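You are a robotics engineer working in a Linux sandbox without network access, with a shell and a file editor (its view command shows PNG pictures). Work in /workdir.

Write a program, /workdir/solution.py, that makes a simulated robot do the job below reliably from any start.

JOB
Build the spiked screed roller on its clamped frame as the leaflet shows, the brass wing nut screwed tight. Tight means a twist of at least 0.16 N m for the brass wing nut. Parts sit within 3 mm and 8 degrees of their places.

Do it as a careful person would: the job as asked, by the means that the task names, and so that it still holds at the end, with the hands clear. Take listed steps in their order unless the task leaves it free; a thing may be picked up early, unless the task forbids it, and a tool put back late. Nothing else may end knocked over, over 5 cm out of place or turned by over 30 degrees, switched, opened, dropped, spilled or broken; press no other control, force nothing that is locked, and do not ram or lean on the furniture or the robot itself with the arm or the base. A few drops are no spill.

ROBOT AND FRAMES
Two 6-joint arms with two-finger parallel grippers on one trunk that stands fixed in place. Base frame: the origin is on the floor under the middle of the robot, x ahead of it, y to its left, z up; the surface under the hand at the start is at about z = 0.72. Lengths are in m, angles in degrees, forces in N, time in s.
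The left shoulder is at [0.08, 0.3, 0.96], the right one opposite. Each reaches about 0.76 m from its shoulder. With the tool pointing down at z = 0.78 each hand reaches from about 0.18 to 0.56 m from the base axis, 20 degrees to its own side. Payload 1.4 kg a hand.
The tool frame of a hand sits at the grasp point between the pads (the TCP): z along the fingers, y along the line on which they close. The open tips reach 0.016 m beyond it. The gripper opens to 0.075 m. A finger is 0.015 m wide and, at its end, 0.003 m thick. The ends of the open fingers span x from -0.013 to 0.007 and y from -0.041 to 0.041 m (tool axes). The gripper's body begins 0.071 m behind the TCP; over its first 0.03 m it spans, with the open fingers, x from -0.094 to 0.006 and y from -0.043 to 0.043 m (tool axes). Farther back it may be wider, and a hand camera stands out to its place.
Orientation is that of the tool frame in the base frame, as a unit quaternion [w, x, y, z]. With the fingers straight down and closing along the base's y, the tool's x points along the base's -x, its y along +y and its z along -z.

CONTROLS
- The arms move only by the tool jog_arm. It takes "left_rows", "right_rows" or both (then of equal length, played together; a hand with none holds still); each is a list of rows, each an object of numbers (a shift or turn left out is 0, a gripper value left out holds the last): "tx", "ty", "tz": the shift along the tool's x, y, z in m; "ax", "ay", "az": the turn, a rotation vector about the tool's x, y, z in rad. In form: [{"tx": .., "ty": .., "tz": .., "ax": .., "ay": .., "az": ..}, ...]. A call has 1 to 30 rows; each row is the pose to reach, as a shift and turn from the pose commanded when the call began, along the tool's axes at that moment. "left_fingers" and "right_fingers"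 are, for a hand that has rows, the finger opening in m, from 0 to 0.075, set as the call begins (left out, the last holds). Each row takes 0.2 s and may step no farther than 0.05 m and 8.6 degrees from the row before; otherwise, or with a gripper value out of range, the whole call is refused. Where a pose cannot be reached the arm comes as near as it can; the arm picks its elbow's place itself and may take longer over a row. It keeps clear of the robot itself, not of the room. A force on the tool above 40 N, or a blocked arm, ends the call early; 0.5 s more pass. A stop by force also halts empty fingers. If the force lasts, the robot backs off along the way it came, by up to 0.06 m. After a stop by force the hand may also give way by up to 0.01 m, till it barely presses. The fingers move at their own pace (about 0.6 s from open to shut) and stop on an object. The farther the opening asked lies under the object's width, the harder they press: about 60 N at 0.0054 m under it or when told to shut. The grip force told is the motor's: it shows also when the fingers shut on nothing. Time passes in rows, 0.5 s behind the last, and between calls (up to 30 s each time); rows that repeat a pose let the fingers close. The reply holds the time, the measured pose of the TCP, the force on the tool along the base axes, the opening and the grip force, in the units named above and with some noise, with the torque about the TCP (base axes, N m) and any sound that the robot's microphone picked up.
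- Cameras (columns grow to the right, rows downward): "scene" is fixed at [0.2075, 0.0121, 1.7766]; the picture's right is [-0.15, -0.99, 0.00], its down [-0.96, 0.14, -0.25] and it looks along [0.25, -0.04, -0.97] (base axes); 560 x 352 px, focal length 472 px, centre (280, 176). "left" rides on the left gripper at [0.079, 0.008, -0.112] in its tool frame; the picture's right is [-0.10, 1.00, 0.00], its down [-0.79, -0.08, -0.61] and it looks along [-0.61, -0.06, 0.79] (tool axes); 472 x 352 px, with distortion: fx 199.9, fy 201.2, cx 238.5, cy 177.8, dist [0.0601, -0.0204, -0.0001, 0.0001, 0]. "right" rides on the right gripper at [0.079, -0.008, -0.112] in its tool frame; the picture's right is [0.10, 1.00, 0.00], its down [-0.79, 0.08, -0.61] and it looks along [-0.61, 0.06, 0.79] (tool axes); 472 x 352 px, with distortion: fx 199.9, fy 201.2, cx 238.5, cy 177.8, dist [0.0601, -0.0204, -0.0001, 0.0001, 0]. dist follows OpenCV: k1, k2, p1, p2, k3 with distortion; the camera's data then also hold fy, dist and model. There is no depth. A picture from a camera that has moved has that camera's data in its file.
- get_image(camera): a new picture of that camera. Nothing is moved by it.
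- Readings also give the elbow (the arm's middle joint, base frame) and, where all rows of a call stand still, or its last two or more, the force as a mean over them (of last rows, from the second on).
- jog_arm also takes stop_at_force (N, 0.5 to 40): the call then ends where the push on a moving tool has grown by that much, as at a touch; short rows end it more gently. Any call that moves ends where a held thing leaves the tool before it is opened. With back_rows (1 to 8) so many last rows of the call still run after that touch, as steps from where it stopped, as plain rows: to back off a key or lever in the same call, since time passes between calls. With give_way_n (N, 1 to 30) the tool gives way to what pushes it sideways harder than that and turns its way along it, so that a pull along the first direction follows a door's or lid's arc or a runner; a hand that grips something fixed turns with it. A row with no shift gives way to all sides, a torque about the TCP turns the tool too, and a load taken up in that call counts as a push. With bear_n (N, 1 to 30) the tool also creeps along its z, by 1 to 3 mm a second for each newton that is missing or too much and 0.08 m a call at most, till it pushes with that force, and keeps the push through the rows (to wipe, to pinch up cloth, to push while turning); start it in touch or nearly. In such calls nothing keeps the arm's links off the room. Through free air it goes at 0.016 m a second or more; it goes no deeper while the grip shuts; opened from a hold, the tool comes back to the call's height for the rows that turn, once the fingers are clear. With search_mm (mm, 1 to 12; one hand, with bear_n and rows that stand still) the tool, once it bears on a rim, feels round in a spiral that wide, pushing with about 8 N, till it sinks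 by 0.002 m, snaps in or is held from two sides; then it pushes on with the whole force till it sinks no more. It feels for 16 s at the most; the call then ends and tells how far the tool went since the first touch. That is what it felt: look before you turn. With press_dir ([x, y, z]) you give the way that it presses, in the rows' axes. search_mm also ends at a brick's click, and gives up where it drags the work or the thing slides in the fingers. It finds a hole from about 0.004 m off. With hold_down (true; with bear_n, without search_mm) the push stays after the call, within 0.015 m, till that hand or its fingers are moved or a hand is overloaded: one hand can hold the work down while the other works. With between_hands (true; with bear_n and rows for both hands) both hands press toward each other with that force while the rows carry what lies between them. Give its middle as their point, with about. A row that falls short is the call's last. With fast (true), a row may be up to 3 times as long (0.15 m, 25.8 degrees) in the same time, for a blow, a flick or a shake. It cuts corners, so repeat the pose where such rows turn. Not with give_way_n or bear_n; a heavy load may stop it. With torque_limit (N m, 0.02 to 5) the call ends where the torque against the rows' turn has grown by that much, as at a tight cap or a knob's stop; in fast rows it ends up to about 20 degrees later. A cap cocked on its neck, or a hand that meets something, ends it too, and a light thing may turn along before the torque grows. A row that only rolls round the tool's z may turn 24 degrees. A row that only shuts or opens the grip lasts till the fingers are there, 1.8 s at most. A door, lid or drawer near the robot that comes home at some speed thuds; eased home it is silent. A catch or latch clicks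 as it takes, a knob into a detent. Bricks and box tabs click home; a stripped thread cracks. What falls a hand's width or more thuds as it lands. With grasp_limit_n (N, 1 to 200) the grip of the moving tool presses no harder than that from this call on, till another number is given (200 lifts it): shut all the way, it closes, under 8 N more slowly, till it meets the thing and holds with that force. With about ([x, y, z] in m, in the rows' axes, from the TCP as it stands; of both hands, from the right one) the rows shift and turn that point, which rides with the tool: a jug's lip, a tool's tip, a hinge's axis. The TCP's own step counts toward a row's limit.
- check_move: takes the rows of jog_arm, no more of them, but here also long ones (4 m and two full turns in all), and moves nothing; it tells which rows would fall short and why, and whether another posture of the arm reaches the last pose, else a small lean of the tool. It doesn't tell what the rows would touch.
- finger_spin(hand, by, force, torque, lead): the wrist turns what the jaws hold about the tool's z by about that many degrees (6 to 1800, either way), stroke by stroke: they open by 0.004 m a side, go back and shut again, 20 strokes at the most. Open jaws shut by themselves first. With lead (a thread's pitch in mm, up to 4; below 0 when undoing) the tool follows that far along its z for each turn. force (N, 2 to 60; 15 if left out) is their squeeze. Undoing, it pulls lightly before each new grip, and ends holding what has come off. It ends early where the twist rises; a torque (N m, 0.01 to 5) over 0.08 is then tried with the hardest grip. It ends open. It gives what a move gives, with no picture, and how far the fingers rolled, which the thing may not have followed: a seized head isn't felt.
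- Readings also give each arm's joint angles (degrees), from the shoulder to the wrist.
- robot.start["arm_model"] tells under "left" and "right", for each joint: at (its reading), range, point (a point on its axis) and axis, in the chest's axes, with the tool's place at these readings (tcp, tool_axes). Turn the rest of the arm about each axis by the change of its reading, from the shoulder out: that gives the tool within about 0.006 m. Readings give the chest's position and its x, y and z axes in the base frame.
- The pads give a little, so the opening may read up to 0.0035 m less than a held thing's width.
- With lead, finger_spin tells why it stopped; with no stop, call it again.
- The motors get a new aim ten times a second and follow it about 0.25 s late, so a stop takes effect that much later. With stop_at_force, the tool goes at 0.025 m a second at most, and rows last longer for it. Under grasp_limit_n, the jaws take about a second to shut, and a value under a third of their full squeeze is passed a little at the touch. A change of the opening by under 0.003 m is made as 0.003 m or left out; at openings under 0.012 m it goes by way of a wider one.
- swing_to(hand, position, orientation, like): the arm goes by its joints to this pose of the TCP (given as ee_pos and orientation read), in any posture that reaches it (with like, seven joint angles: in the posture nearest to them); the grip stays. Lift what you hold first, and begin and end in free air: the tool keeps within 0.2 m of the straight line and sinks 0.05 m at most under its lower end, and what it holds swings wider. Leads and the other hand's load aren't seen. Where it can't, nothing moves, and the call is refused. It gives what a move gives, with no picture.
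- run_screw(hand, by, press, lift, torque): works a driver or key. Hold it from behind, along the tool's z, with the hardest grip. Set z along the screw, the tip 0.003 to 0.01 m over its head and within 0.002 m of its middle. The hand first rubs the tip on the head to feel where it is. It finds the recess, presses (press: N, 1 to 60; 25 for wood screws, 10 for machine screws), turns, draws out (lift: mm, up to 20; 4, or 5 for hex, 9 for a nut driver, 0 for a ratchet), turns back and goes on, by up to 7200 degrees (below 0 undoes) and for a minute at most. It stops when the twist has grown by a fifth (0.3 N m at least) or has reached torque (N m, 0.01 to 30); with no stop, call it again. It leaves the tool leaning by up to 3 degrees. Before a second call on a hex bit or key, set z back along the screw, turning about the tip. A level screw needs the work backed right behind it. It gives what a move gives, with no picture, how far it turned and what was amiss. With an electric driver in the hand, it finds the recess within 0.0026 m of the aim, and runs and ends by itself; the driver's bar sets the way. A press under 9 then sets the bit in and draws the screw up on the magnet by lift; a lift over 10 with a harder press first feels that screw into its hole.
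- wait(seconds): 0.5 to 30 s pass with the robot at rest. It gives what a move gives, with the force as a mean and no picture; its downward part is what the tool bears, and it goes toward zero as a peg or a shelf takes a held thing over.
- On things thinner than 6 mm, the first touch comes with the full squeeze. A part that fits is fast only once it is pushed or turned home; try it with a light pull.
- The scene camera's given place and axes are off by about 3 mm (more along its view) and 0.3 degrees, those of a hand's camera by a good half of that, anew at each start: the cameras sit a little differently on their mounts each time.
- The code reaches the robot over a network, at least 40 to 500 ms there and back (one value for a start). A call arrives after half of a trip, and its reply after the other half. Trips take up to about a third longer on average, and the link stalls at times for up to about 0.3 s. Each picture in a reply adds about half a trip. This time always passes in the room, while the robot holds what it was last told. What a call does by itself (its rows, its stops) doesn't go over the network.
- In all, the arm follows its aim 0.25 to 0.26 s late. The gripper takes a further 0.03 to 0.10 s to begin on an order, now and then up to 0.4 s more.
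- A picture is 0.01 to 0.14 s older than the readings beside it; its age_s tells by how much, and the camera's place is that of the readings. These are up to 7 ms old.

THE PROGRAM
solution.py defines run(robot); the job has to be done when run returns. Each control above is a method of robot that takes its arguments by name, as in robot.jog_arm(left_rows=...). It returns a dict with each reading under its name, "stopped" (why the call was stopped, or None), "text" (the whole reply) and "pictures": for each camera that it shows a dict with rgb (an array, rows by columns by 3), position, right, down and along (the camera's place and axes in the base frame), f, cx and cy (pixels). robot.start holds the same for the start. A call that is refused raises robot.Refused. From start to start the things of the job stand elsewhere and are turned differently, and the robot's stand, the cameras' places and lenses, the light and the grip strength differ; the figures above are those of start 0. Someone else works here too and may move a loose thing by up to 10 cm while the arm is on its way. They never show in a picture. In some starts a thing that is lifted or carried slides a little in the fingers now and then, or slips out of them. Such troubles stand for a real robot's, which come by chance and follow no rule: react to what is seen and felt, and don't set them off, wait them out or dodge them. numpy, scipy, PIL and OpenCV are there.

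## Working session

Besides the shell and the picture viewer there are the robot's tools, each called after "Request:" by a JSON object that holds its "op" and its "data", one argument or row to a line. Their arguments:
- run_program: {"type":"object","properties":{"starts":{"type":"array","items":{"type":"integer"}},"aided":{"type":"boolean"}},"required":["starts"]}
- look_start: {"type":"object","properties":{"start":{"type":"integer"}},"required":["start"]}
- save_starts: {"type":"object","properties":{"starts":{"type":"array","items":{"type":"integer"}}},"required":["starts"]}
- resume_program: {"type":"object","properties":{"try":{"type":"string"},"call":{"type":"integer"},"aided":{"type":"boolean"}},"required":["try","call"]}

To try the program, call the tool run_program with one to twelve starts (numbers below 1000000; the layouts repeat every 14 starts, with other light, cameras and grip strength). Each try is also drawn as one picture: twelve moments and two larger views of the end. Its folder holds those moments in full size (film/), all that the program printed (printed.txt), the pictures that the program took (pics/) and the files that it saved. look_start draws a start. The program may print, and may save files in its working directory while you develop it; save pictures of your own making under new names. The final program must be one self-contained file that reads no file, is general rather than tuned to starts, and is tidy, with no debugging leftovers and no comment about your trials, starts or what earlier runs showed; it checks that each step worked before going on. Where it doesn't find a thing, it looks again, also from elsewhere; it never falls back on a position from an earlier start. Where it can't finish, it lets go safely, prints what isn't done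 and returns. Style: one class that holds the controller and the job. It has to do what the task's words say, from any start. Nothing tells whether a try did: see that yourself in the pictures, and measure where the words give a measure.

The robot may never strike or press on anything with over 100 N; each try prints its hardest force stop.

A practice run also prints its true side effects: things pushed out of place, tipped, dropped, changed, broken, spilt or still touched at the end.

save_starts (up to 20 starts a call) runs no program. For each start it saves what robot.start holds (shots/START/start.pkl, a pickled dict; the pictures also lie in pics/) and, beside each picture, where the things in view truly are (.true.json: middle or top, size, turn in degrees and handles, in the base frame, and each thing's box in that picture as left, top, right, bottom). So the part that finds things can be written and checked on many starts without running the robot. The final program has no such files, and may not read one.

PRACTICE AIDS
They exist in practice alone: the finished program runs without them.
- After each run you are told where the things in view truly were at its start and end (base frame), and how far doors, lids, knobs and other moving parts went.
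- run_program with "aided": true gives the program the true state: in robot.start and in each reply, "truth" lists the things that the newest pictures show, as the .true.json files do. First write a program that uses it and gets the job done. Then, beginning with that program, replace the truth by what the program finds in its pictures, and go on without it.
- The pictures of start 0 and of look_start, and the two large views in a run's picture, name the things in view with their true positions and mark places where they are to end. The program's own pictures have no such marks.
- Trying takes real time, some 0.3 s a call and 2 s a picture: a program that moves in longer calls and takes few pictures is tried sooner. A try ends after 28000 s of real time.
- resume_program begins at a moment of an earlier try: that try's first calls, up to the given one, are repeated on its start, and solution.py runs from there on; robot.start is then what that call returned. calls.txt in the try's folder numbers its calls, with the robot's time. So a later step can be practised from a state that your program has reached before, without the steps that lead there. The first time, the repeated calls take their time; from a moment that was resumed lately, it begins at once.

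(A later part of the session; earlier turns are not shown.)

View /workdir/v/a.png

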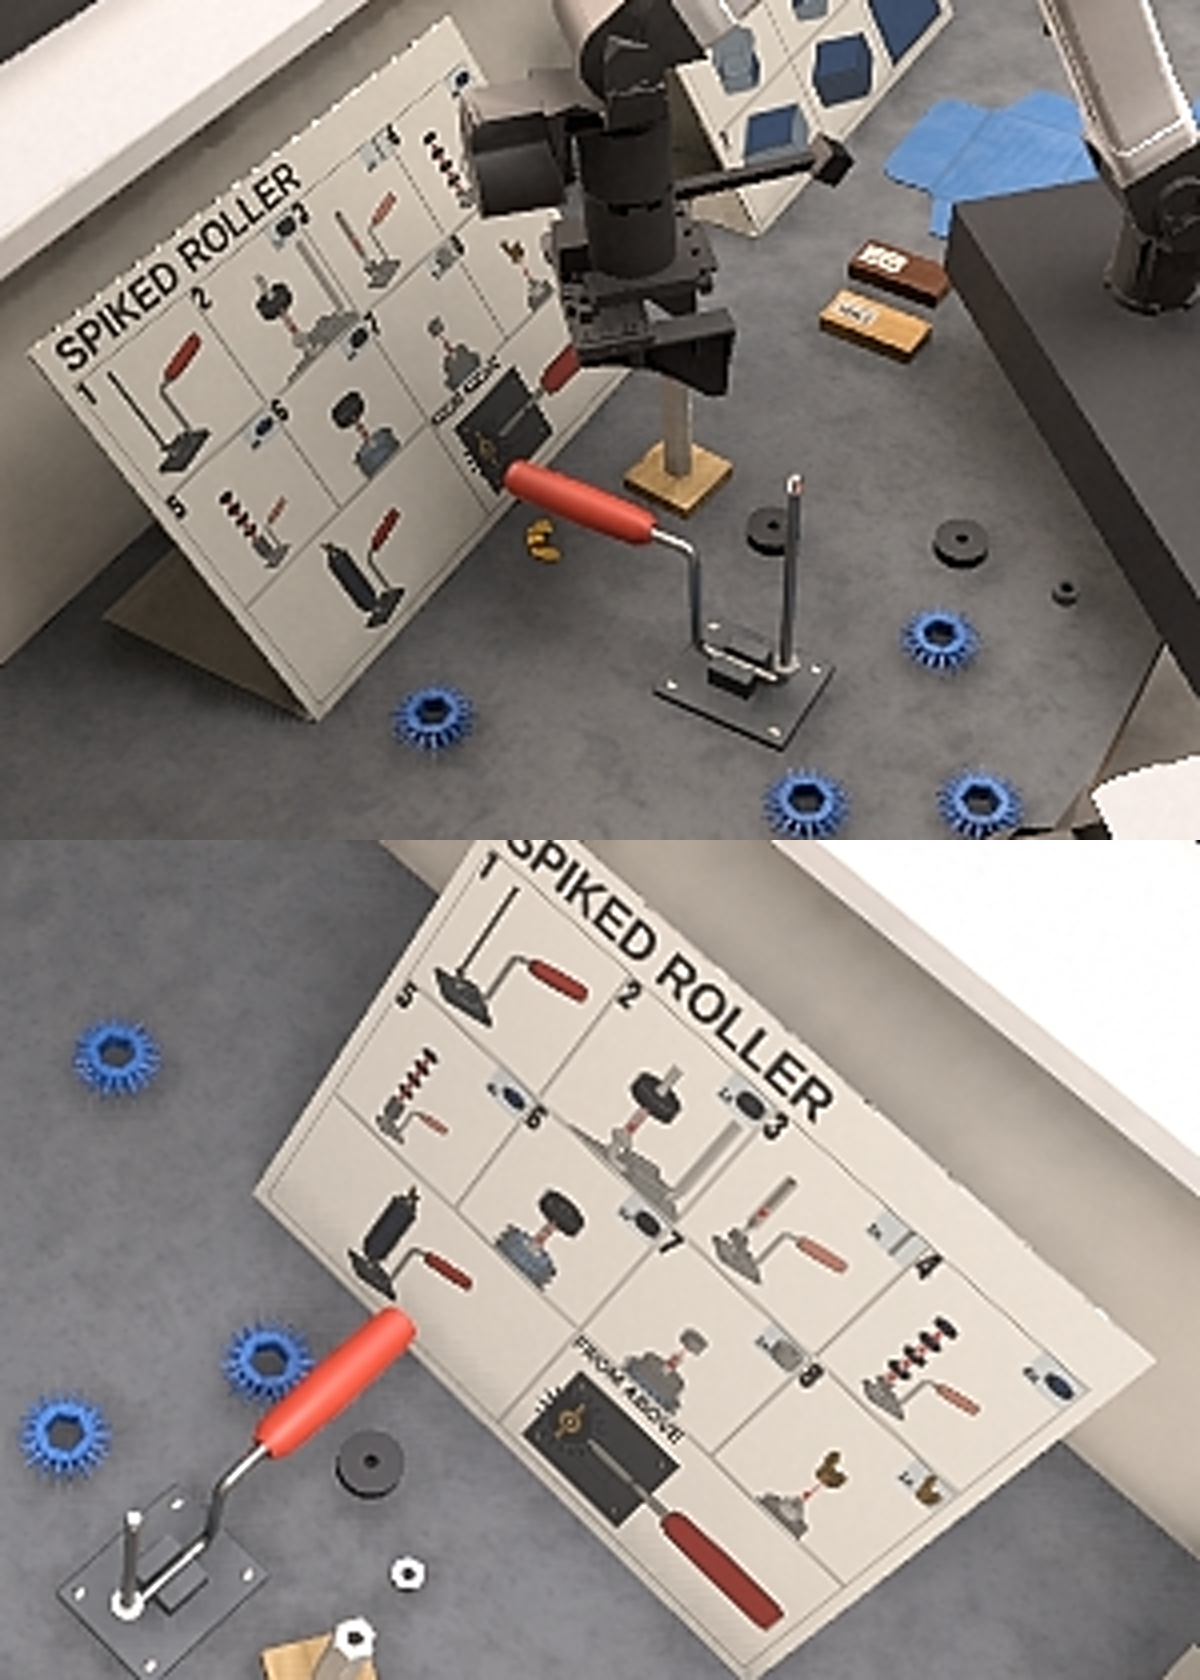

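```bash
mkdir -p /workdir/dev; cd /workdir; cat > dev/kin.py <<'EOF'
import numpy as np
from scipy.spatial.transform import Rotation as Rot
BASE={'left':np.array([0.06,0.3,0.96]),'right':np.array([0.06,-0.3,0.96])}
LO=np.radians([-148,-88,2,-88,-88,-118]);HI=np.radians([148,118,175,88,88,118])
def rx(a):c,s=np.cos(a),np.sin(a);return np.array([[1,0,0],[0,c,-s],[0,s,c]])
def ry(a):c,s=np.cos(a),np.sin(a);return np.array([[c,0,s],[0,1,0],[-s,0,c]])
def rz(a):c,s=np.cos(a),np.sin(a);return np.array([[c,-s,0],[s,c,0],[0,0,1]])
def toq(hand,j):
    j=np.radians(np.array(j,float)); s=-1 if hand=='left' else 1
    return np.array([s*j[0],j[1],j[3],j[4],s*(j[5]-np.pi/2),s*j[6]])
def fromq(hand,q):
    s=-1 if hand=='left' else 1
    return np.degrees([s*q[0],q[1],0,q[2],q[3],s*q[4]+np.pi/2,s*q[5]])
def fk(hand,q,frames=False):
    F=[]
    R=rz(q[0]);p=BASE[hand].copy();F.append((p,R[:,2]))
    p=p+R@[0.02,0,0];F.append((p,R[:,1]));R=R@ry(q[1])
    p=p+R@[0,0,0.264];F.append((p,R[:,1]));R=R@ry(q[2])
    p=p+R@[-0.06,0,0.245];F.append((p,R[:,1]));R=R@ry(q[3])
    p=p+R@[0,0,0.074];F.append((p,R[:,0]));R=R@rx(q[4])
    F.append((p,R[:,2]));R=R@rz(q[5])
    p=p+R@[0.044,0,0.1663]
    return (p,R,F) if frames else (p,R)
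def q2R(o): return Rot.from_quat([o[1],o[2],o[3],o[0]]).as_matrix()
def R2q(R):
    x=Rot.from_matrix(R).as_quat();return [float(x[3]),float(x[0]),float(x[1]),float(x[2])]
def jac(hand,q):
    p,R,F=fk(hand,q,True)
    return p,R,np.array([np.r_[np.cross(a,p-o),a] for o,a in F]).T
def ik(hand,p,R,q0=None,it=60):
    if q0 is None:
        d=p-BASE[hand]; q0=np.array([np.arctan2(d[1],d[0]),0.6,1.4,0.6,0,0])
    q=q0.copy()
    for i in range(it):
        pp,RR,J=jac(hand,q)
        e=np.r_[p-pp,0.2*Rot.from_matrix(R@RR.T).as_rotvec()];J[3:]*=0.2
        if np.linalg.norm(e)<1e-5:break
        dq=np.linalg.solve(J.T@J+1e-5*np.eye(6),J.T@e)
        q=np.clip(q+dq*min(1,0.4/np.abs(dq).max()),LO,HI)
    return q,np.linalg.norm(e)
def tool(yaw,tilt,roll=0):
    return rz(np.radians(yaw))@ry(np.radians(180-tilt))@rz(np.radians(roll))
if __name__=='__main__':
    import pickle
    for i in range(14):
        d=pickle.load(open(f'shots/{i}/start.pkl','rb'))
        for h in BASE:
            p,R=fk(h,toq(h,d['arm_model'][h]['at']))
            print(i,h,np.round((p-d[h+'_ee_pos'])*1000,1),np.round(np.degrees(Rot.from_matrix(R@q2R(d[h+'_orientation']).T).as_rotvec()),2),np.round((p-[0,0,.96]-d['arm_model'][h]['tcp'])*1000,1))
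EOF
python3 dev/kin.py | head -8
cat > solution.py <<'EOF'
import sys,time,pickle,os
import numpy as np
def run(robot):
    print(os.getcwd(), os.listdir('.'), os.path.exists('/workdir/dev/kin.py'), sys.version, os.cpu_count())
    print([a for a in dir(robot) if not a.startswith('_')])
    print(robot.start.keys())
    def show(tag,r):
        print('==',tag,time.time()-t0, list(r.get('pictures',{}).keys())); print(r['text'])
    t0=time.time()
    r=robot.jog_arm(right_rows=[{'tz':-0.01*i} for i in range(1,4)]); show('jog',r); print(r.keys())
    r=robot.wait(seconds=0.5); show('wait',r)
    r=robot.get_image(camera='right'); show('img',r); print(r.keys())
    r=robot.check_move(right_rows=[{'tz':-0.3},{'tx':-0.4}]); show('chk',r); print(r.keys())
    r=robot.swing_to(hand='right',position=[0.45,-0.2,0.95],orientation=[0.383,0,0.924,0]); show('swing',r)
    r=robot.wait(seconds=1); show('wait',r)
EOF
```

```text
0 left [-0.2 -0.1  0.1] [0.03 0.02 0.04] [-0.1 -0.   0. ]
0 right [-0.3 -0.1  0.2] [ 0.04 -0.03  0.02] [-0.1 -0.1  0. ]
1 left [ 0.  -0.1 -0. ] [-0.05  0.03  0.03] [ 0. -0. -0.]
1 right [0.2 0.  0.3] [0.07 0.   0.  ] [0.  0.  0.1]
2 left [-0.2 -0.2  0. ] [ 0.   -0.07  0.04] [0. 0. 0.]
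2 right [0.1 0.2 0.1] [ 0.04 -0.03  0.04] [-0.   0.1 -0. ]
3 left [-0.2  0.2 -0.2] [-0.03 -0.07  0.03] [-0.   0.1  0. ]
3 right [-0.1  0.2 -0.1] [ 0.08  0.01 -0.01] [0. 0. 0.]
```

Request:
{"op": "run_program", "data": {
  "starts": [0],
  "aided": true
}}

```text
start 0: the program ran to its end; ended at 6 s after 6 calls; force stops 0; side effects: none; picture: runs/003_start0/film.png
truly, at the start (base frame, m): six-sided core middle [0.508, -0.156, 0.798], turned -96.0 degrees; spike ring middle [0.308, -0.086, 0.728], turned 174.0 degrees; spike ring middle [0.394, -0.1, 0.728], turned -7.0 degrees; spike ring middle [0.439, 0.061, 0.728], turned -27.0 degrees; spike ring middle [0.443, 0.186, 0.728], turned -119.0 degrees; spike ring middle [0.33, 0.232, 0.728], turned 45.0 degrees; spike ring middle [0.539, 0.131, 0.728], turned -2.0 degrees; spike ring middle [0.633, 0.009, 0.728], turned 121.0 degrees; spike ring middle [0.645, 0.155, 0.728], turned -83.0 degrees; end disc middle [0.574, -0.259, 0.726], turned 6.0 degrees; end disc middle [0.433, -0.184, 0.726], turned 179.0 degrees; steel collar middle [0.424, -0.308, 0.725], turned -45.0 degrees; brass wing nut middle [0.434, -0.378, 0.728], turned 26.0 degrees; square walnut block middle [0.413, 0.342, 0.73], turned -91.0 degrees; short walnut block middle [0.343, 0.325, 0.73], turned -91.0 degrees; short walnut block middle [0.483, 0.325, 0.73], turned -89.0 degrees
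truly, at the end (base frame, m): six-sided core middle [0.508, -0.156, 0.798], turned -96.0 degrees; spike ring middle [0.308, -0.086, 0.728], turned 174.0 degrees; spike ring middle [0.394, -0.1, 0.728], turned -7.0 degrees; spike ring middle [0.439, 0.061, 0.728], turned -27.0 degrees; spike ring middle [0.443, 0.186, 0.728], turned -119.0 degrees; spike ring middle [0.33, 0.232, 0.728], turned 45.0 degrees; spike ring middle [0.539, 0.131, 0.728], turned -2.0 degrees; spike ring middle [0.633, 0.009, 0.728], turned 121.0 degrees; spike ring middle [0.645, 0.155, 0.728], turned -83.0 degrees; end disc middle [0.574, -0.259, 0.726], turned 6.0 degrees; end disc middle [0.433, -0.184, 0.726], turned 179.0 degrees; square walnut block middle [0.413, 0.342, 0.73], turned -91.0 degrees; short walnut block middle [0.343, 0.325, 0.73], turned -91.0 degrees; short walnut block middle [0.483, 0.325, 0.73], turned -89.0 degrees; long walnut block middle [0.413, 0.445, 0.73], turned -89.0 degrees; long walnut block middle [0.343, 0.445, 0.73], turned -90.0 degrees
: 0.0
left_joint angles: [-0.2, 27.0, 0.0, 93.1, 59.4, 90.0, -0.1]
left_elbow: [0.1999, 0.3001, 1.195]
right_ee_pos: [0.3968, -0.3013, 0.9111]
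right_orientation: [-0.003, -0.001, 1.0, -0.003]
right_ft_force: [0.6, 0.7, -0.7]
right_mean force: [0.11, 0.19, -0.74]
right_moment: [-0.02, -0.03, 0.02]
right_gripper_width: 0.0749
right_grasp_force: 0.1
right_joint angles: [0.0, 25.7, 0.0, 88.8, 65.9, 90.3, -0.1]
right_elbow: [0.194, -0.3, 1.1981]
chest position: [-0.0002, -0.0001, 0.9599]
chest axes: [[1.0, 0.0, 0.0], [0.0, 1.0, 0.0], [0.0, 0.0, 1.0]]
== img 1.45074462890625 ['right']
taken
dict_keys(['stopped', 'text', 'taken', 'truth', 'pictures'])
== chk 1.6892938613891602 []
right hand would fall short: row 1, 2 (row 1: joint 4 at its end (1 is at the shoulder); short by 0.206 m and 0.0 degrees; no clear posture reaches the last pose from here)
dict_keys(['stopped', 'text', 'right hand would fall short', 'truth', 'pictures'])
== swing 2.187239170074463 []
time_s: 3.8
left_ee_pos: [0.3999, 0.3012, 0.8833]
left_orientation: [0.004, 0.0, 1.0, 0.0]
left_ft_force: [0.9, 0.9, -0.1]
left_moment: [-0.02, 0.01, 0.04]
left_gripper_width: 0.0749
left_grasp_force: 0.1
left_joint angles: [-0.2, 27.0, 0.0, 93.1, 59.4, 90.0, -0.1]
left_elbow: [0.1999, 0.3001, 1.195]
right_ee_pos: [0.4512, -0.2003, 0.9492]
right_orientation: [0.383, 0.0, 0.924, 0.0]
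right_ft_force: [3.0, 1.9, 1.5]
right_moment: [-0.05, 0.04, 0.0]
right_gripper_width: 0.0749
right_grasp_force: 0.1
right_joint angles: [18.1, 1.8, 0.0, 118.6, 16.1, 102.7, 13.0]
right_elbow: [0.0871, -0.291, 1.2239]
chest position: [-0.0002, -0.0001, 0.9599]
chest axes: [[1.0, 0.0, 0.0], [0.0, 1.0, 0.0], [0.0, 0.0, 1.0]]
== wait 2.717618703842163 []
time_s: 5.5
left_ee_pos: [0.3999, 0.3012, 0.8833]
left_orientation: [0.004, -0.001, 1.0, 0.0]
left_ft_force: [0.2, 0.0, -0.8]
left_mean force: [-0.26, 0.3, 0.18]
left_moment: [0.0, -0.01, -0.05]
left_gripper_width: 0.0749
left_grasp_force: 0.0
left_joint angles: [-0.2, 27.0, 0.0, 93.1, 59.4, 90.0, -0.1]
left_elbow: [0.1999, 0.3001, 1.195]
right_ee_pos: [0.4508, -0.1994, 0.9493]
right_orientation: [0.382, -0.002, 0.924, 0.001]
right_ft_force: [1.0, 0.2, 0.0]
right_mean force: [1.08, 0.43, 0.06]
right_moment: [-0.02, -0.02, 0.01]
right_gripper_width: 0.0749
right_grasp_force: 0.0
right_joint angles: [18.2, 1.8, 0.0, 118.6, 16.1, 102.7, 13.0]
right_elbow: [0.0871, -0.291, 1.2239]
chest position: [-0.0002, -0.0001, 0.9599]
chest axes: [[1.0, 0.0, 0.0], [0.0, 1.0, 0.0], [0.0, 0.0, 1.0]]
```

```bash
cd /workdir; ls runs/003_start0 runs/003_start0/*/; head -c 2600 runs/003_start0/printed.txt; cat runs/003_start0/calls.txt | cut -c1-200
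```

```text
runs/003_start0:
calls.txt
film
film.png
pics
printed.txt
solution.py

runs/003_start0/film/:
00_0s.png
01_0s.png
02_0s.png
03_5s.png
04_5s.png
05_5s.png
06_5s.png
07_5s.png
08_5s.png
09_6s.png
10_6s.png
11_6s.png

runs/003_start0/pics/:
000_left.json
000_left.png
000_right.json
000_right.png
000_scene.json
000_scene.png
003_right.json
003_right.png
/workdir/runs/003_start0 ['.link', 'solution.py', 'printed.txt', 'pics'] True 3.13.15 (main, Aug  5 2026, 12:25:43) [GCC 15.3.0] 2
['Refused', 'start']
dict_keys(['stopped', 'text', 'time_s', 'left_ee_pos', 'left_orientation', 'left_ft_force', 'left_moment', 'left_gripper_width', 'left_grasp_force', 'left_joint angles', 'left_elbow', 'right_ee_pos', 'right_orientation', 'right_ft_force', 'right_moment', 'right_gripper_width', 'right_grasp_force', 'right_joint angles', 'right_elbow', 'chest position', 'chest axes', 'truth', 'pictures', 'arm_model'])
== jog 0.5780303478240967 []
time_s: 1.2
left_ee_pos: [0.3999, 0.3013, 0.8833]
left_orientation: [0.004, -0.001, 1.0, 0.0]
left_ft_force: [0.4, -0.8, 0.4]
left_moment: [-0.03, -0.01, 0.03]
left_gripper_width: 0.0749
left_grasp_force: 0.1
left_joint angles: [-0.2, 27.0, 0.0, 93.1, 59.4, 90.0, -0.1]
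left_elbow: [0.1999, 0.3001, 1.195]
right_ee_pos: [0.3966, -0.3014, 0.9112]
right_orientation: [-0.003, -0.001, 1.0, -0.003]
right_ft_force: [-0.5, 0.2, 0.5]
right_moment: [0.0, -0.03, 0.01]
right_gripper_width: 0.0749
right_grasp_force: 0.0
right_joint angles: [-0.1, 25.7, 0.0, 88.8, 65.9, 90.3, -0.2]
right_elbow: [0.194, -0.3, 1.1981]
right joints allow a turn about the tool's z of: [120.0, -120.0]
chest position: [-0.0002, -0.0001, 0.9599]
chest axes: [[1.0, 0.0, 0.0], [0.0, 1.0, 0.0], [0.0, 0.0, 1.0]]
dict_keys(['stopped', 'text', 'time_s', 'left_ee_pos', 'left_orientation', 'left_ft_force', 'left_moment', 'left_gripper_width', 'left_grasp_force', 'left_joint angles', 'left_elbow', 'right_ee_pos', 'right_orientation', 'right_ft_force', 'right_moment', 'right_gripper_width', 'right_grasp_force', 'right_joint angles', 'right_elbow', "right joints allow a turn about the tool's z of", 'chest position', 'chest axes', 'truth', 'pictures'])
== wait 0.9841539859771729 []
time_s: 2.3
left_ee_pos: [0.3999, 0.3013, 0.8833]
left_orientation: [0.004, -0.001, 1.0, 0.0]
left_ft_force: [-0.4, 1.2, -0.9]
left_mean force: [0.15, -0.23, 0.12]
left_moment: [-0.03, -0.05, -0.03]
left_gripper_width: 0.0749
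left_grasp_force: 0.0
left_joint angles: [-0.2, 27.0, 0.0, 93.1, 59.4, 90.0, -0.1]
left_elbow: [0.1999, 0.3001, 1.195]
right_ee_pos: [0.3968, -0.3013, 0.9111]
right_orientation: [-0.003, -0.001, 1.0, -0.003]
right_ft_force: [0.6, 0.7, -0.7]
right_mean force: [0.11, 0.19, -0.74]
right_moment: [-0.02, -0.03, 0.02]
right_gripper_width: 0.0749
right_grasp_force: 0.1
right_joint angles: [0.0, 25.7, 0.0, 88.8, 65.9, 90.3, -0.1]
right_elbow: [0.194, -0.3, 1.1981]
chest position: [-0.0002, -0.0001, 0.9599]
chest axes: [[1.0, 0.0, 0.0], [0.01 1.2 s jog_arm
2 2.3 s wait
3 2.5 s get_image
4 2.6 s check_move
5 3.8 s swing_to
6 5.5 s wait
```

```bash
cd /workdir; cat > dev/dl.py <<'EOF'
"""development helpers"""
import sys,pickle,time
import numpy as np
from kin import *
CAMP={'left':np.array([0.079,0.008,-0.112]),'right':np.array([0.079,-0.008,-0.112])}
class Dev:
    def __init__(s,robot):
        s.r=robot; s.last=robot.start; s.log=[]; s.cmd={}
        for h in BASE: s.cmd[h]=s.pose(h)
        s.truth=robot.start.get('truth')
    def pose(s,h): return np.array(s.last[h+'_ee_pos']),q2R(s.last[h+'_orientation'])
    def q(s,h): return toq(h,s.last[h+'_joint angles'])
    def call(s,name,**k):
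        r=getattr(s.r,name)(**k)
        if 'time_s' in r: s.last=r
        if r.get('stopped'): print('  stopped:',name,r['stopped'])
        return r
    def swing(s,h,p,R):
        q,e=ik(h,np.array(p),R)
        if e>1e-3: print('unreach',h,p,e); return None
        r=s.call('swing_to',hand=h,position=[float(x) for x in p],orientation=R2q(R),like=[float(x) for x in fromq(h,q)]); s.cmd[h]=(np.array(p,float),R); return r
    def rows(s,h,poses):
        p0,R0=s.cmd[h]
        return [dict(zip(['tx','ty','tz','ax','ay','az'],map(float,np.r_[R0.T@(p-p0),Rot.from_matrix(R0.T@R).as_rotvec()]))) for p,R in poses]
    def line(s,h,p,R=None,step=0.03,astep=7,hold=0,fingers=None,**k):
        p0,R0=s.cmd[h]; p=np.array(p,float); R=R0 if R is None else R
        w=Rot.from_matrix(R0.T@R).as_rotvec()
        n=int(max(1,np.ceil(np.linalg.norm(p-p0)/step),np.ceil(np.degrees(np.linalg.norm(w))/astep)))
        poses=[(p0+(p-p0)*i/n,R0@Rot.from_rotvec(w*i/n).as_matrix()) for i in range(1,n+1)]+[(p,R)]*hold
        if fingers is not None: k[h+'_fingers']=fingers
        while poses:
            part,poses=poses[:30],poses[30:]
            r=s.call('jog_arm',**{h+'_rows':s.rows(h,part)},**k); s.cmd[h]=part[-1]
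            if r.get('stopped'): s.cmd[h]=s.pose(h); break
        return r
    def err(s,h):
        p,R=s.pose(h); pc,Rc=s.cmd[h]
        return np.round((p-pc)*1000,1),np.round(np.degrees(Rot.from_matrix(R@Rc.T).as_rotvec()),2)
    def pic(s,cam,tag=''):
        r=s.call('get_image',camera=cam)
        s.log.append(dict(cam=cam,tag=tag,pic=r['pictures'][cam],truth=r.get('truth'),read={k:v for k,v in s.last.items() if k not in('pictures','truth','text')},cmd=dict(s.cmd)))
        return r['pictures'][cam]
    def save(s): pickle.dump(s.log,open('log.pkl','wb'))
    def park(s,h):
        sg=1 if h=='left' else -1
        return s.swing(h,[0.2,sg*0.55,1.0],tool(sg*60,10))
EOF
cat > solution.py <<'EOF'
import sys; sys.path.insert(0,'/workdir/dev')
from dl import *
def run(robot):
    d=Dev(robot)
    for h in ('left','right'): d.park(h); print(h,d.err(h))
    d.pic('scene')
    h='right'
    def go(p,yaw,tilt,roll=0,tag=''):
        if d.swing(h,p,tool(yaw,tilt,roll)) is None: return
        d.call('wait',seconds=0.5); d.pic(h,tag); print(tag,*d.err(h),d.last[h+'_joint angles'])
    go([0.45,-0.2,1.05],30,30,tag='a')
    go([0.62,0.0,1.02],10,30,tag='leaf0')
    go([0.66,0.1,1.02],20,40,tag='leaf1')
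    go([0.68,-0.08,1.0],0,35,tag='leaf2')
    go([0.45,-0.2,1.05],30,30,tag='a')
    go([0.42,-0.1,0.98],30,30,tag='axle')
    go([0.36,-0.14,0.9],30,30,tag='axle2')
    go([0.36,-0.14,0.82],30,30,tag='axle3')
    go([0.394,-0.1,0.78],30,30,tag='ring')
    go([0.394,-0.1,0.78],30,10,tag='ring')
    go([0.434,-0.3,0.85],0,10,tag='-')
    go([0.434,-0.378,0.755],0,0,tag='nut')
    go([0.434,-0.378,0.755],0,30,tag='nut')
    go([0.424,-0.308,0.755],0,20,tag='collar')
    go([0.433,-0.184,0.755],0,20,tag='disc')
    go([0.433,-0.184,0.9],0,20,tag='core')
    d.save()
EOF
```

```text
(no output)
```

Request:
{"op": "run_program", "data": {
  "starts": [0]
}}

```text
start 0: the program ran to its end; ended at 35 s after 42 calls; force stops 0; side effects: none; picture: runs/004_start0/film.png
truly, at the start (base frame, m): six-sided core middle [0.508, -0.156, 0.798], turned -96.0 degrees; spike ring middle [0.308, -0.086, 0.728], turned 174.0 degrees; spike ring middle [0.394, -0.1, 0.728], turned -7.0 degrees; spike ring middle [0.439, 0.061, 0.728], turned -27.0 degrees; spike ring middle [0.443, 0.186, 0.728], turned -119.0 degrees; spike ring middle [0.33, 0.232, 0.728], turned 45.0 degrees; spike ring middle [0.539, 0.131, 0.728], turned -2.0 degrees; spike ring middle [0.633, 0.009, 0.728], turned 121.0 degrees; spike ring middle [0.645, 0.155, 0.728], turned -83.0 degrees; end disc middle [0.574, -0.259, 0.726], turned 6.0 degrees; end disc middle [0.433, -0.184, 0.726], turned 179.0 degrees; steel collar middle [0.424, -0.308, 0.725], turned -45.0 degrees; brass wing nut middle [0.434, -0.378, 0.728], turned 26.0 degrees; square walnut block middle [0.413, 0.342, 0.73], turned -91.0 degrees; short walnut block middle [0.343, 0.325, 0.73], turned -91.0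 degrees; short walnut block middle [0.483, 0.325, 0.73], turned -89.0 degrees
truly, at the end (base frame, m): six-sided core middle [0.508, -0.163, 0.798], turned -98.0 degrees; spike ring middle [0.308, -0.086, 0.728], turned 174.0 degrees; spike ring middle [0.394, -0.1, 0.728], turned -7.0 degrees; spike ring middle [0.439, 0.061, 0.728], turned -27.0 degrees; spike ring middle [0.443, 0.186, 0.728], turned -119.0 degrees; spike ring middle [0.33, 0.232, 0.728], turned 45.0 degrees; spike ring middle [0.539, 0.131, 0.728], turned -2.0 degrees; spike ring middle [0.633, 0.009, 0.728], turned 121.0 degrees; spike ring middle [0.645, 0.155, 0.728], turned -83.0 degrees; end disc middle [0.574, -0.259, 0.726], turned 6.0 degrees; end disc middle [0.433, -0.184, 0.726], turned 179.0 degrees; steel collar middle [0.424, -0.308, 0.725], turned -45.0 degrees; brass wing nut middle [0.434, -0.378, 0.728], turned 26.0 degrees; peg block middle [0.508, -0.164, 0.74], turned -105.0 degrees; long walnut block middle [0.343, 0.445, 0.73], turned -90.0 degrees; oak sample middle [0.568, -0.425, 0.728], turned -3.0 degrees
truly, parts that move: blue mailer left inner wall turns from 90 (shut) to 0 (open) degrees: -0 at the start, -0 to -0 on the way, -0 at the end; blue mailer left wall top turns from 90 (shut) to 0 (open) degrees: -0 at the start, -0 to -0 on the way, -0 at the end; blue mailer left outer wall turns from 90 (shut) to 0 (open) degrees: -0 at the start, -0 to -0 on the way, -0 at the end; blue mailer left front ear turns from 90 (shut) to 0 (open) degrees: -0 at the start, -0 to -0 on the way, -0 at the end; blue mailer front wall turns from 90 (shut) to 0 (open) degrees: 0 at the start, 0 to 0 on the way, 0 at the end
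left (array([0.3, 2.6, 0.7]), array([ 0.32,  0.26, -0.25]))
right (array([ 1.4, -1.9, -0.8]), array([-0.49, -0.05,  0.11]))
a [-0.5  0.3  1.5] [ 0.19 -0.06 -0.19] [12.5, 13.0, 0.0, 75.9, 62.2, 81.3, -15.0]
unreach right [0.62, 0.0, 1.02] 0.08802049456683268
unreach right [0.66, 0.1, 1.02] 0.11880608444597021
unreach right [0.68, -0.08, 1.0] 0.08000127931535875
a [-0.5  0.3  1.5] [ 0.19 -0.06 -0.19] [12.5, 13.0, 0.0, 75.9, 62.2, 81.3, -15.0]
axle [0.7 1.3 1.4] [0.22 0.06 0.06] [28.9, 12.9, 0.0, 92.2, 44.9, 89.2, -0.9]
axle2 [ 0.5  0.  -0.8] [-0.14  0.22 -0.15] [27.9, 1.1, 0.0, 124.6, 24.4, 89.1, -1.8]
axle3 [0.7 0.4 1. ] [-0.02 -0.23 -0.15] [27.9, 10.9, 0.0, 134.7, 4.2, 89.1, -1.8]
ring [ 0.3 -0.4  2.2] [ 0.14 -0.22  0.15] [30.9, 25.9, 0.0, 125.2, -1.4, 90.4, 0.7]
ring [-6.1 -3.6  2.4] [-0.69  0.91  0.21] [30.9, 37.5, 0.0, 100.8, 32.8, 90.2, 0.7]
- [ 0.8 -2.  -1.3] [-0.1   0.13 -0.12] [-0.2, 28.3, 0.0, 98.7, 43.2, 90.1, -0.1]
nut [-1.5 -0.3 -0.9] [ 0.11  0.23 -0.23] [-10.7, 48.1, 0.0, 90.0, 42.1, 89.9, -10.5]
nut [-1.   0.5 -2.3] [-0.19  0.2  -0.17] [-13.2, 30.3, 0.0, 127.5, -7.1, 83.7, -11.4]
collar [0.5 1.1 1.4] [ 0.05 -0.28  0.36] [-1.2, 31.0, 0.0, 121.4, 7.4, 89.3, -1.4]
disc [0.2 1.6 1.8] [ 0.15 -0.28  0.49] [18.1, 35.2, 0.0, 113.5, 12.0, 95.9, 16.7]
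core [1.9 1.8 6. ] [ 0.5  -0.87  0.44] [18.0, 18.9, 0.0, 99.4, 41.6, 95.8, 16.7]
```

```bash
cd /workdir; cat > dev/mont.py <<'EOF'
import sys,glob,cv2,numpy as np
def mont(ims,cols,out,scale=1,labels=None):
    H=max(i.shape[0] for i in ims);W=max(i.shape[1] for i in ims)
    o=[]
    for k,i in enumerate(ims):
        c=np.zeros((H,W,3),np.uint8);c[:i.shape[0],:i.shape[1]]=i
        c=cv2.resize(c,None,fx=scale,fy=scale,interpolation=cv2.INTER_CUBIC if scale>1 else cv2.INTER_AREA)
        if labels: cv2.putText(c,str(labels[k]),(3,14),0,0.5,(0,255,255),1)
        o.append(c)
    while len(o)%cols:o.append(np.zeros_like(o[0]))
    cv2.imwrite(out,np.vstack([np.hstack(o[r:r+cols]) for r in range(0,len(o),cols)]))
if __name__=='__main__':
    cols=int(sys.argv[1]);sc=float(sys.argv[2]);fs=sys.argv[3:]
    mont([cv2.imread(f) for f in fs],cols,'/workdir/v/a.png',sc,[f.split('/')[-1][:-4] for f in fs])
EOF
python3 dev/mont.py 3 1 $(ls runs/004_start0/pics/*right.png | tail -n +3)
```

```text
(no output)
```

View /workdir/v/a.png

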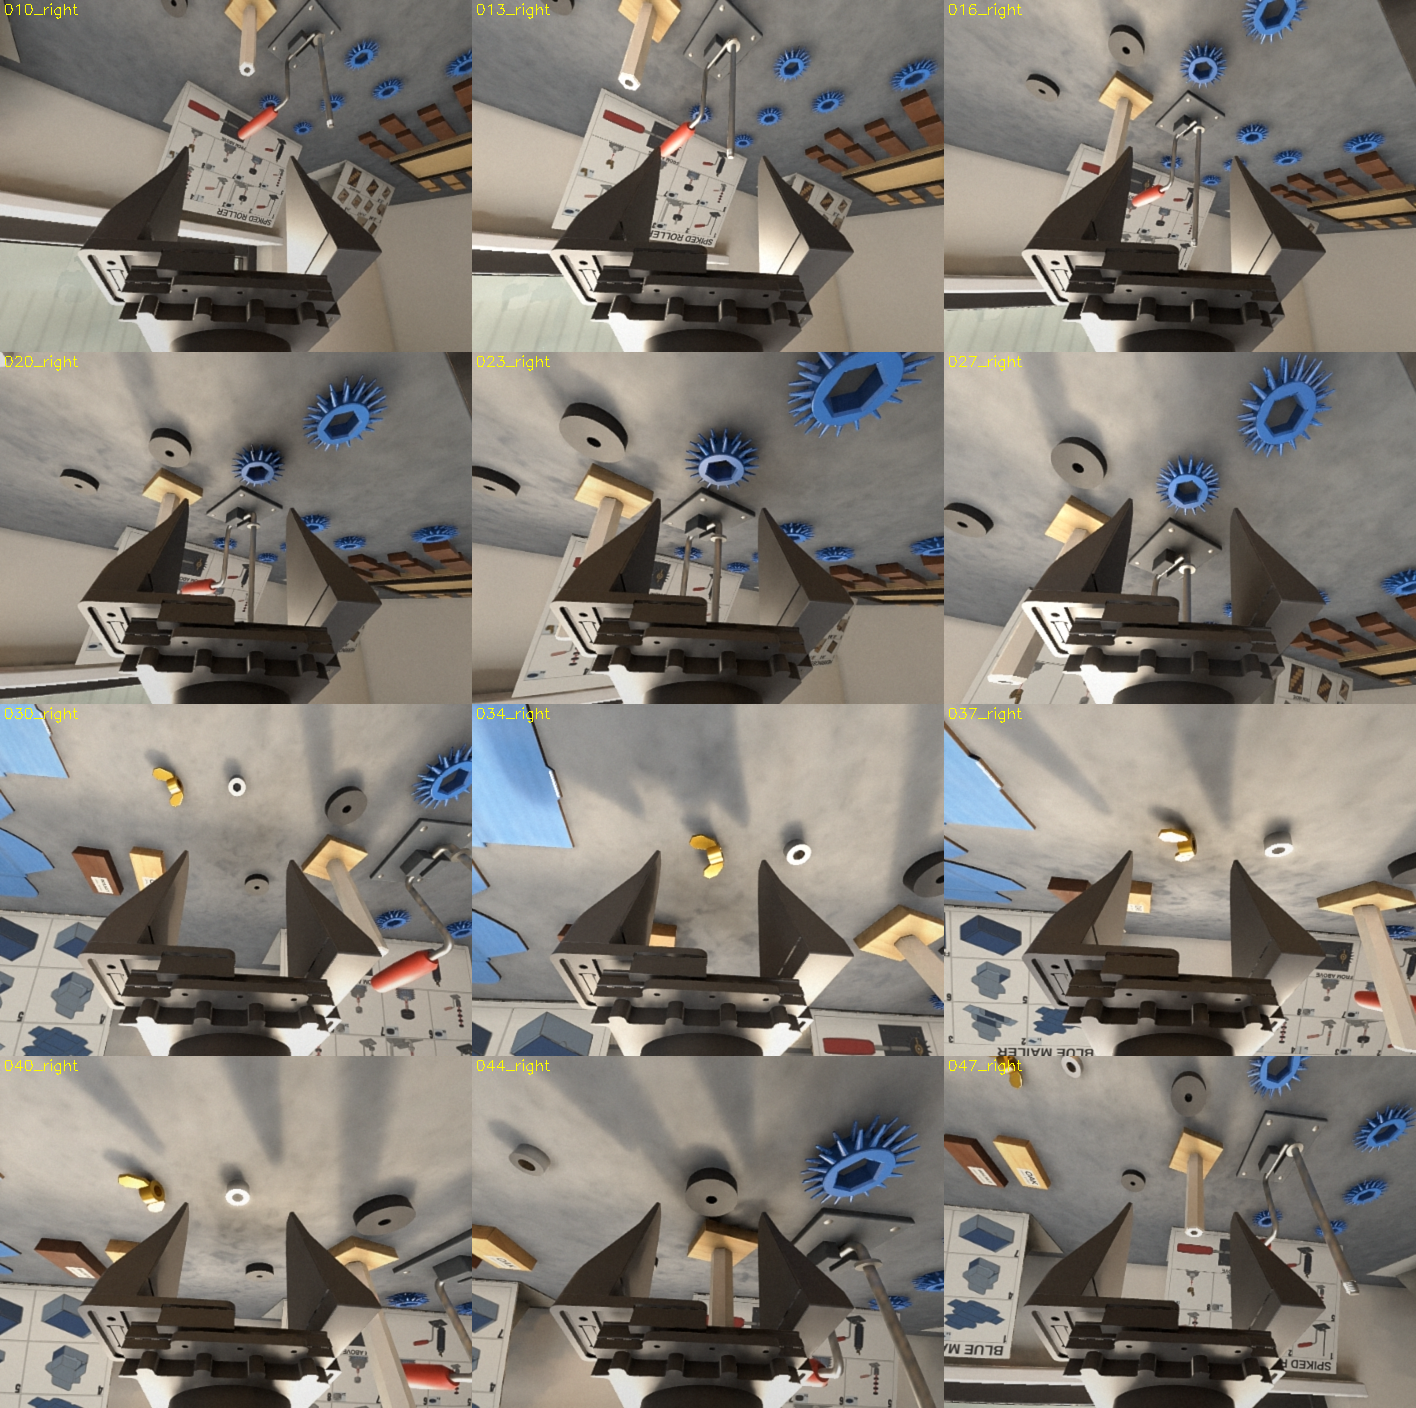

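```bash
cd /workdir; python3 -c "
import sys;sys.path.insert(0,'dev')
from mont import *
def c(n,x,y,r):
    im=cv2.imread(f'runs/004_start0/pics/{n:03d}_right.png')
    im=cv2.copyMakeBorder(im,100,100,100,100,0)
    return cv2.resize(im[y+100-r:y+100+r,x+100-r:x+100+r][::-1,::-1],(400,400),interpolation=cv2.INTER_CUBIC)
mont([c(27,340,55,55),c(44,388,105,60),c(34,237,152,30),c(40,143,138,30),c(37,235,140,30),c(34,327,147,20),c(47,405,225,25),c(47,252,172,20),c(47,345,95,55),c(44,240,138,35),c(30,170,83,25),c(13,258,148,20)],4,'v/a.png')
"
```

```text
(no output)
```

View /workdir/v/a.png

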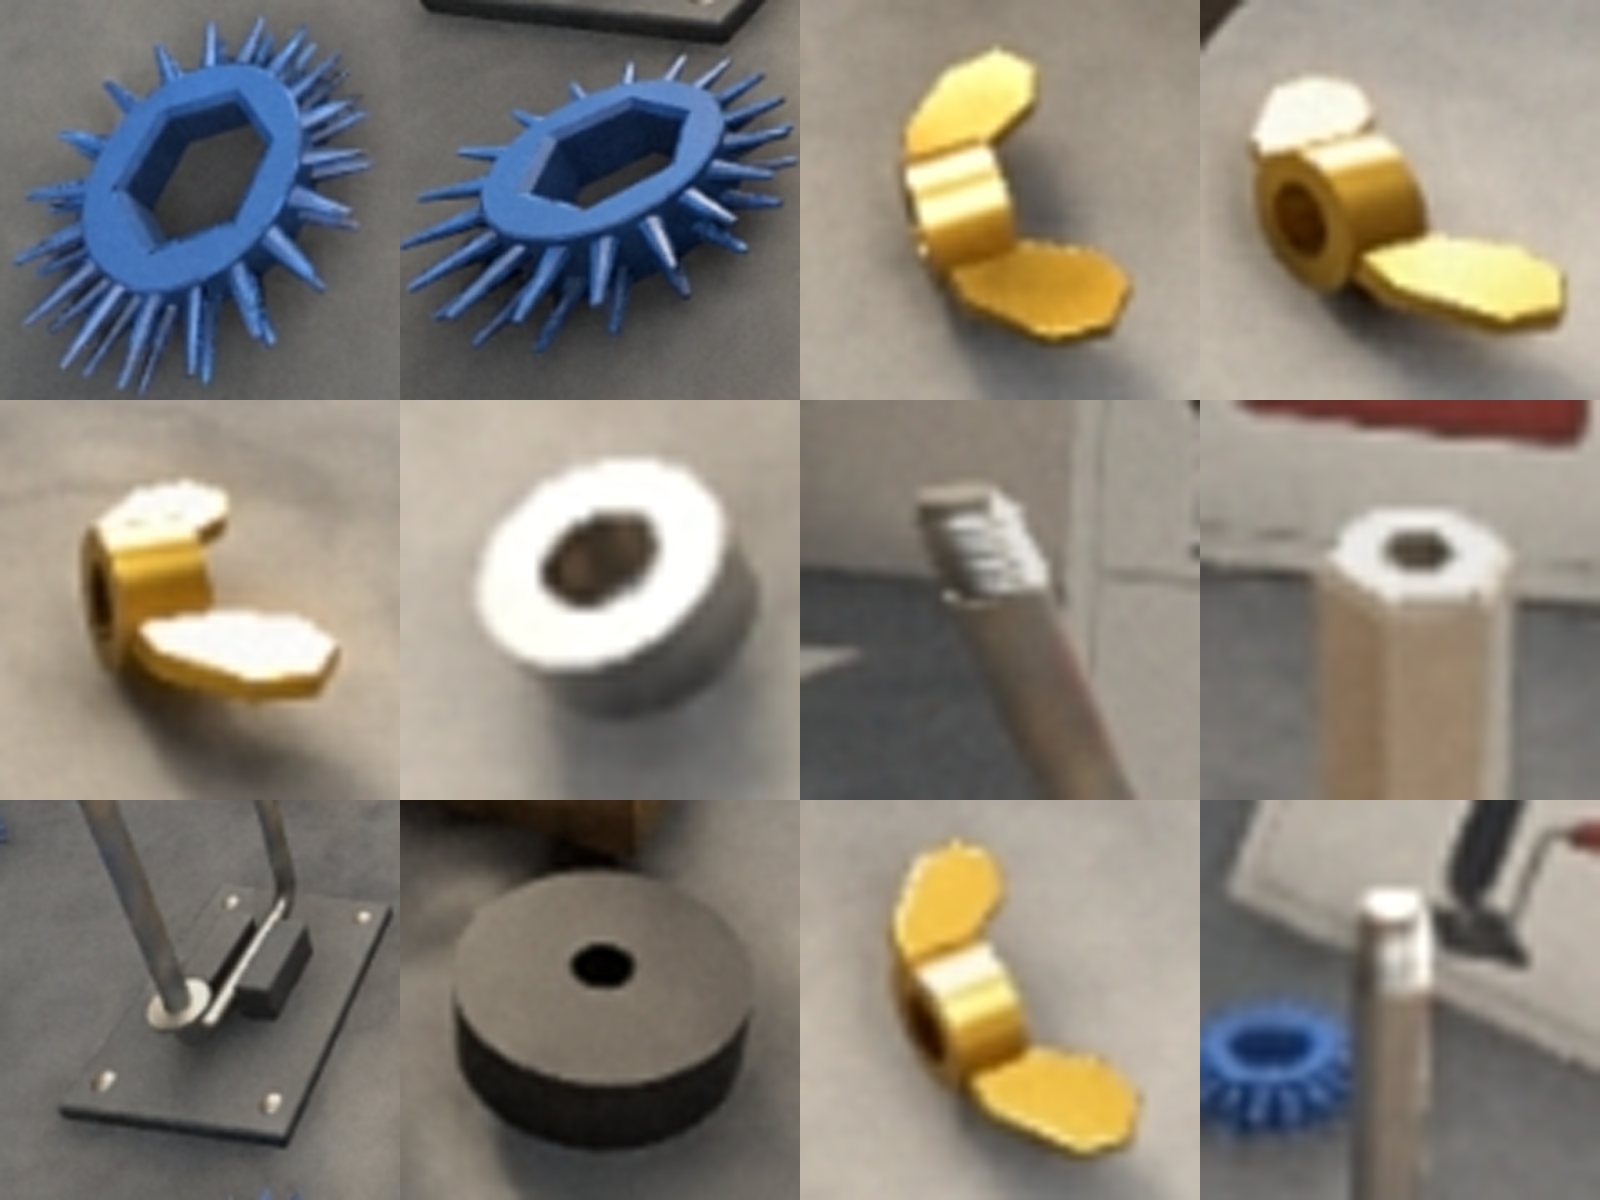

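```bash
cd /workdir; cat > solution.py <<'EOF'
import sys; sys.path.insert(0,'/workdir/dev')
from dl import *
def run(robot):
    d=Dev(robot)
    for h in ('left','right'): d.park(h)
    d.pic('scene')
    rng=np.random.default_rng(1)
    rings=np.array([t['centre'] for t in robot.start['truth'] if t['name']=='spike ring'])
    for h in ('right','left'):
        sg=1 if h=='left' else -1
        d.swing(h,[0.3,sg*0.25,1.05],tool(-sg*20,25))
        n=0
        while n<36:
            q=np.radians([rng.uniform(-5,70)*-sg,rng.uniform(-30,50),rng.uniform(40,130),rng.uniform(10,85),rng.uniform(-40,40),rng.uniform(-90,90)])
            p,R=fk(h,q)
            c=p+R@CAMP[h]
            if min(p[2],c[2])<0.98 or p[0]>0.6 or p[0]<0.2 or R[2,2]>-0.6: continue
            al=R@[-0.61,0,0.79];dn=R@[-0.79,0,-0.61];rt=R[:,1]
            v=rings-c; x=v@rt/(v@al); y=v@dn/(v@al)
            if ((v@al>0)&(abs(x)<1.0)&(y>-0.8)&(y<-0.05)).sum()<5: continue
            try: d.swing(h,p,R)
            except robot.Refused as e: print('ref',e); continue
            d.call('wait',seconds=0.5); d.pic(h,'cal'); n+=1
        if h=='right':
            for p,yaw,tilt in (([0.6,0.0,1.03],20,55),([0.64,0.05,1.03],25,60),([0.62,-0.1,1.03],10,50)):
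                if d.swing(h,p,tool(yaw,tilt)): d.pic(h,'leaf')
        d.park(h)
    d.save()
EOF
```

```text
(no output)
```

Request:
{"op": "run_program", "data": {
  "starts": [0,13],
  "aided": true
}}

```text
start 0: the program ran to its end; ended at 209 s after 227 calls; force stops 0; side effects: none; picture: runs/005_start0/film.png
truly, at the start (base frame, m): six-sided core middle [0.508, -0.156, 0.798], turned -96.0 degrees; spike ring middle [0.308, -0.086, 0.728], turned 174.0 degrees; spike ring middle [0.394, -0.1, 0.728], turned -7.0 degrees; spike ring middle [0.439, 0.061, 0.728], turned -27.0 degrees; spike ring middle [0.443, 0.186, 0.728], turned -119.0 degrees; spike ring middle [0.33, 0.232, 0.728], turned 45.0 degrees; spike ring middle [0.539, 0.131, 0.728], turned -2.0 degrees; spike ring middle [0.633, 0.009, 0.728], turned 121.0 degrees; spike ring middle [0.645, 0.155, 0.728], turned -83.0 degrees; end disc middle [0.574, -0.259, 0.726], turned 6.0 degrees; end disc middle [0.433, -0.184, 0.726], turned 179.0 degrees; steel collar middle [0.424, -0.308, 0.725], turned -45.0 degrees; brass wing nut middle [0.434, -0.378, 0.728], turned 26.0 degrees; square walnut block middle [0.413, 0.342, 0.73], turned -91.0 degrees; short walnut block middle [0.343, 0.325, 0.73], turned -91.0 degrees; short walnut block middle [0.483, 0.325, 0.73], turned -89.0 degrees
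truly, at the end (base frame, m): six-sided core middle [0.508, -0.156, 0.798], turned -96.0 degrees; spike ring middle [0.308, -0.086, 0.728], turned 174.0 degrees; spike ring middle [0.394, -0.1, 0.728], turned -7.0 degrees; spike ring middle [0.439, 0.061, 0.728], turned -27.0 degrees; spike ring middle [0.443, 0.186, 0.728], turned -119.0 degrees; spike ring middle [0.33, 0.232, 0.728], turned 45.0 degrees; spike ring middle [0.539, 0.131, 0.728], turned -2.0 degrees; spike ring middle [0.633, 0.009, 0.728], turned 121.0 degrees; spike ring middle [0.645, 0.155, 0.728], turned -83.0 degrees; end disc middle [0.574, -0.259, 0.726], turned 6.0 degrees; end disc middle [0.433, -0.184, 0.726], turned 179.0 degrees; steel collar middle [0.424, -0.308, 0.725], turned -45.0 degrees; brass wing nut middle [0.434, -0.378, 0.728], turned 26.0 degrees; blue mailer left front ear middle [0.315, -0.593, 0.721], turned to -0.0 degrees (shut 90.0, open 0.0); long walnut block middle [0.343, 0.445, 0.73], turned -90.0 degrees; blue mailer front wall middle [0.314, -0.7, 0.721], turned to 0.0 degrees (shut 90.0, open 0.0)
truly, parts that move: blue mailer left inner wall turns from 90 (shut) to 0 (open) degrees: -0 at the start, -0 to -0 on the way, -0 at the end; blue mailer left wall top turns from 90 (shut) to 0 (open) degrees: -0 at the start, -0 to -0 on the way, -0 at the end; blue mailer left outer wall turns from 90 (shut) to 0 (open) degrees: -0 at the start, -0 to -0 on the way, -0 at the end; blue mailer left front ear turns from 90 (shut) to 0 (open) degrees: -0 at the start, -0 to -0 on the way, -0 at the end; blue mailer front wall turns from 90 (shut) to 0 (open) degrees: 0 at the start, 0 to 0 on the way, 0 at the end
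unreach right [0.64, 0.05, 1.03] 0.009248893777975697

start 13: the program ran to its end; ended at 197 s after 227 calls; force stops 0; side effects: none; picture: runs/005_start13/film.png
truly, at the start (base frame, m): six-sided core middle [0.619, -0.147, 0.798], turned -76.0 degrees; spike ring middle [0.449, 0.093, 0.728], turned -41.0 degrees; spike ring middle [0.359, 0.23, 0.728], turned 119.0 degrees; spike ring middle [0.394, -0.047, 0.728], turned 1.0 degrees; spike ring middle [0.675, 0.269, 0.728], turned 160.0 degrees; spike ring middle [0.54, 0.15, 0.728], turned -85.0 degrees; spike ring middle [0.55, 0.247, 0.728], turned 74.0 degrees; spike ring middle [0.641, 0.098, 0.728], turned -93.0 degrees; spike ring middle [0.458, 0.253, 0.728], turned 38.0 degrees; end disc middle [0.456, -0.233, 0.726], turned -127.0 degrees; end disc middle [0.481, -0.142, 0.726], turned -176.0 degrees; steel collar middle [0.494, -0.085, 0.725], turned -24.0 degrees; brass wing nut middle [0.383, -0.153, 0.728], turned -30.0 degrees; short walnut block middle [0.393, 0.375, 0.73], turned -91.0 degrees; square walnut block middle [0.463, 0.392, 0.73], turned -91.0 degrees; short walnut block middle [0.533, 0.375, 0.73], turned -89.0 degrees
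truly, at the end (base frame, m): six-sided core middle [0.619, -0.147, 0.798], turned -76.0 degrees; spike ring middle [0.449, 0.093, 0.728], turned -41.0 degrees; spike ring middle [0.359, 0.23, 0.728], turned 119.0 degrees; spike ring middle [0.394, -0.047, 0.728], turned 1.0 degrees; spike ring middle [0.675, 0.269, 0.728], turned 160.0 degrees; spike ring middle [0.54, 0.15, 0.728], turned -85.0 degrees; spike ring middle [0.55, 0.247, 0.728], turned 74.0 degrees; spike ring middle [0.641, 0.098, 0.728], turned -93.0 degrees; spike ring middle [0.458, 0.253, 0.728], turned 38.0 degrees; end disc middle [0.456, -0.233, 0.726], turned -127.0 degrees; end disc middle [0.481, -0.142, 0.726], turned -176.0 degrees; steel collar middle [0.494, -0.085, 0.725], turned -24.0 degrees; brass wing nut middle [0.383, -0.153, 0.728], turned -30.0 degrees; long walnut block middle [0.393, 0.495, 0.73], turned -90.0 degrees; blue mailer left front ear middle [0.365, -0.543, 0.721], turned to -0.0 degrees (shut 90.0, open 0.0); blue mailer front wall middle [0.364, -0.65, 0.721], turned to 0.0 degrees (shut 90.0, open 0.0)
truly, parts that move: blue mailer left inner wall turns from 90 (shut) to 0 (open) degrees: -0 at the start, -0 to -0 on the way, -0 at the end; blue mailer left wall top turns from 90 (shut) to 0 (open) degrees: -0 at the start, -0 to -0 on the way, -0 at the end; blue mailer left front ear turns from 90 (shut) to 0 (open) degrees: -0 at the start, -0 to -0 on the way, -0 at the end; blue mailer front wall turns from 90 (shut) to 0 (open) degrees: 0 at the start, 0 to 0 on the way, 0 at the end; blue mailer left outer wall turns from 90 (shut) to 0 (open) degrees: -0 at the start, -0 to -0 on the way, -0 at the end
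unreach right [0.64, 0.05, 1.03] 0.009248893777975697
```

```bash
cd /workdir; python3 -c "
import sys,pickle;sys.path.insert(0,'dev')
from mont import *
L=pickle.load(open('runs/005_start0/log.pkl','rb'))
ims=[l['pic']['rgb'][::-1,::-1,::-1] for l in L if l['tag']=='leaf']
L=pickle.load(open('runs/005_start13/log.pkl','rb'))
ims+=[l['pic']['rgb'][::-1,::-1,::-1] for l in L if l['tag']=='leaf'][:0]
mont([i[90:,40:440] for i in ims],2,'v/a.png',2)
print(L[3]['truth'][:2])
"
```

```text
[{'name': 'six-sided core', 'centre': [0.619, -0.147, 0.798], 'size': [0.02, 0.023, 0.128], 'yaw': -76.0, 'tilt': 0, 'foot_top_z': [0.734, 0.862]}, {'name': 'spike ring', 'centre': [0.449, 0.093, 0.728], 'size': [0.058, 0.057, 0.016], 'yaw': -41.0, 'tilt': 0, 'foot_top_z': [0.72, 0.736]}]
```

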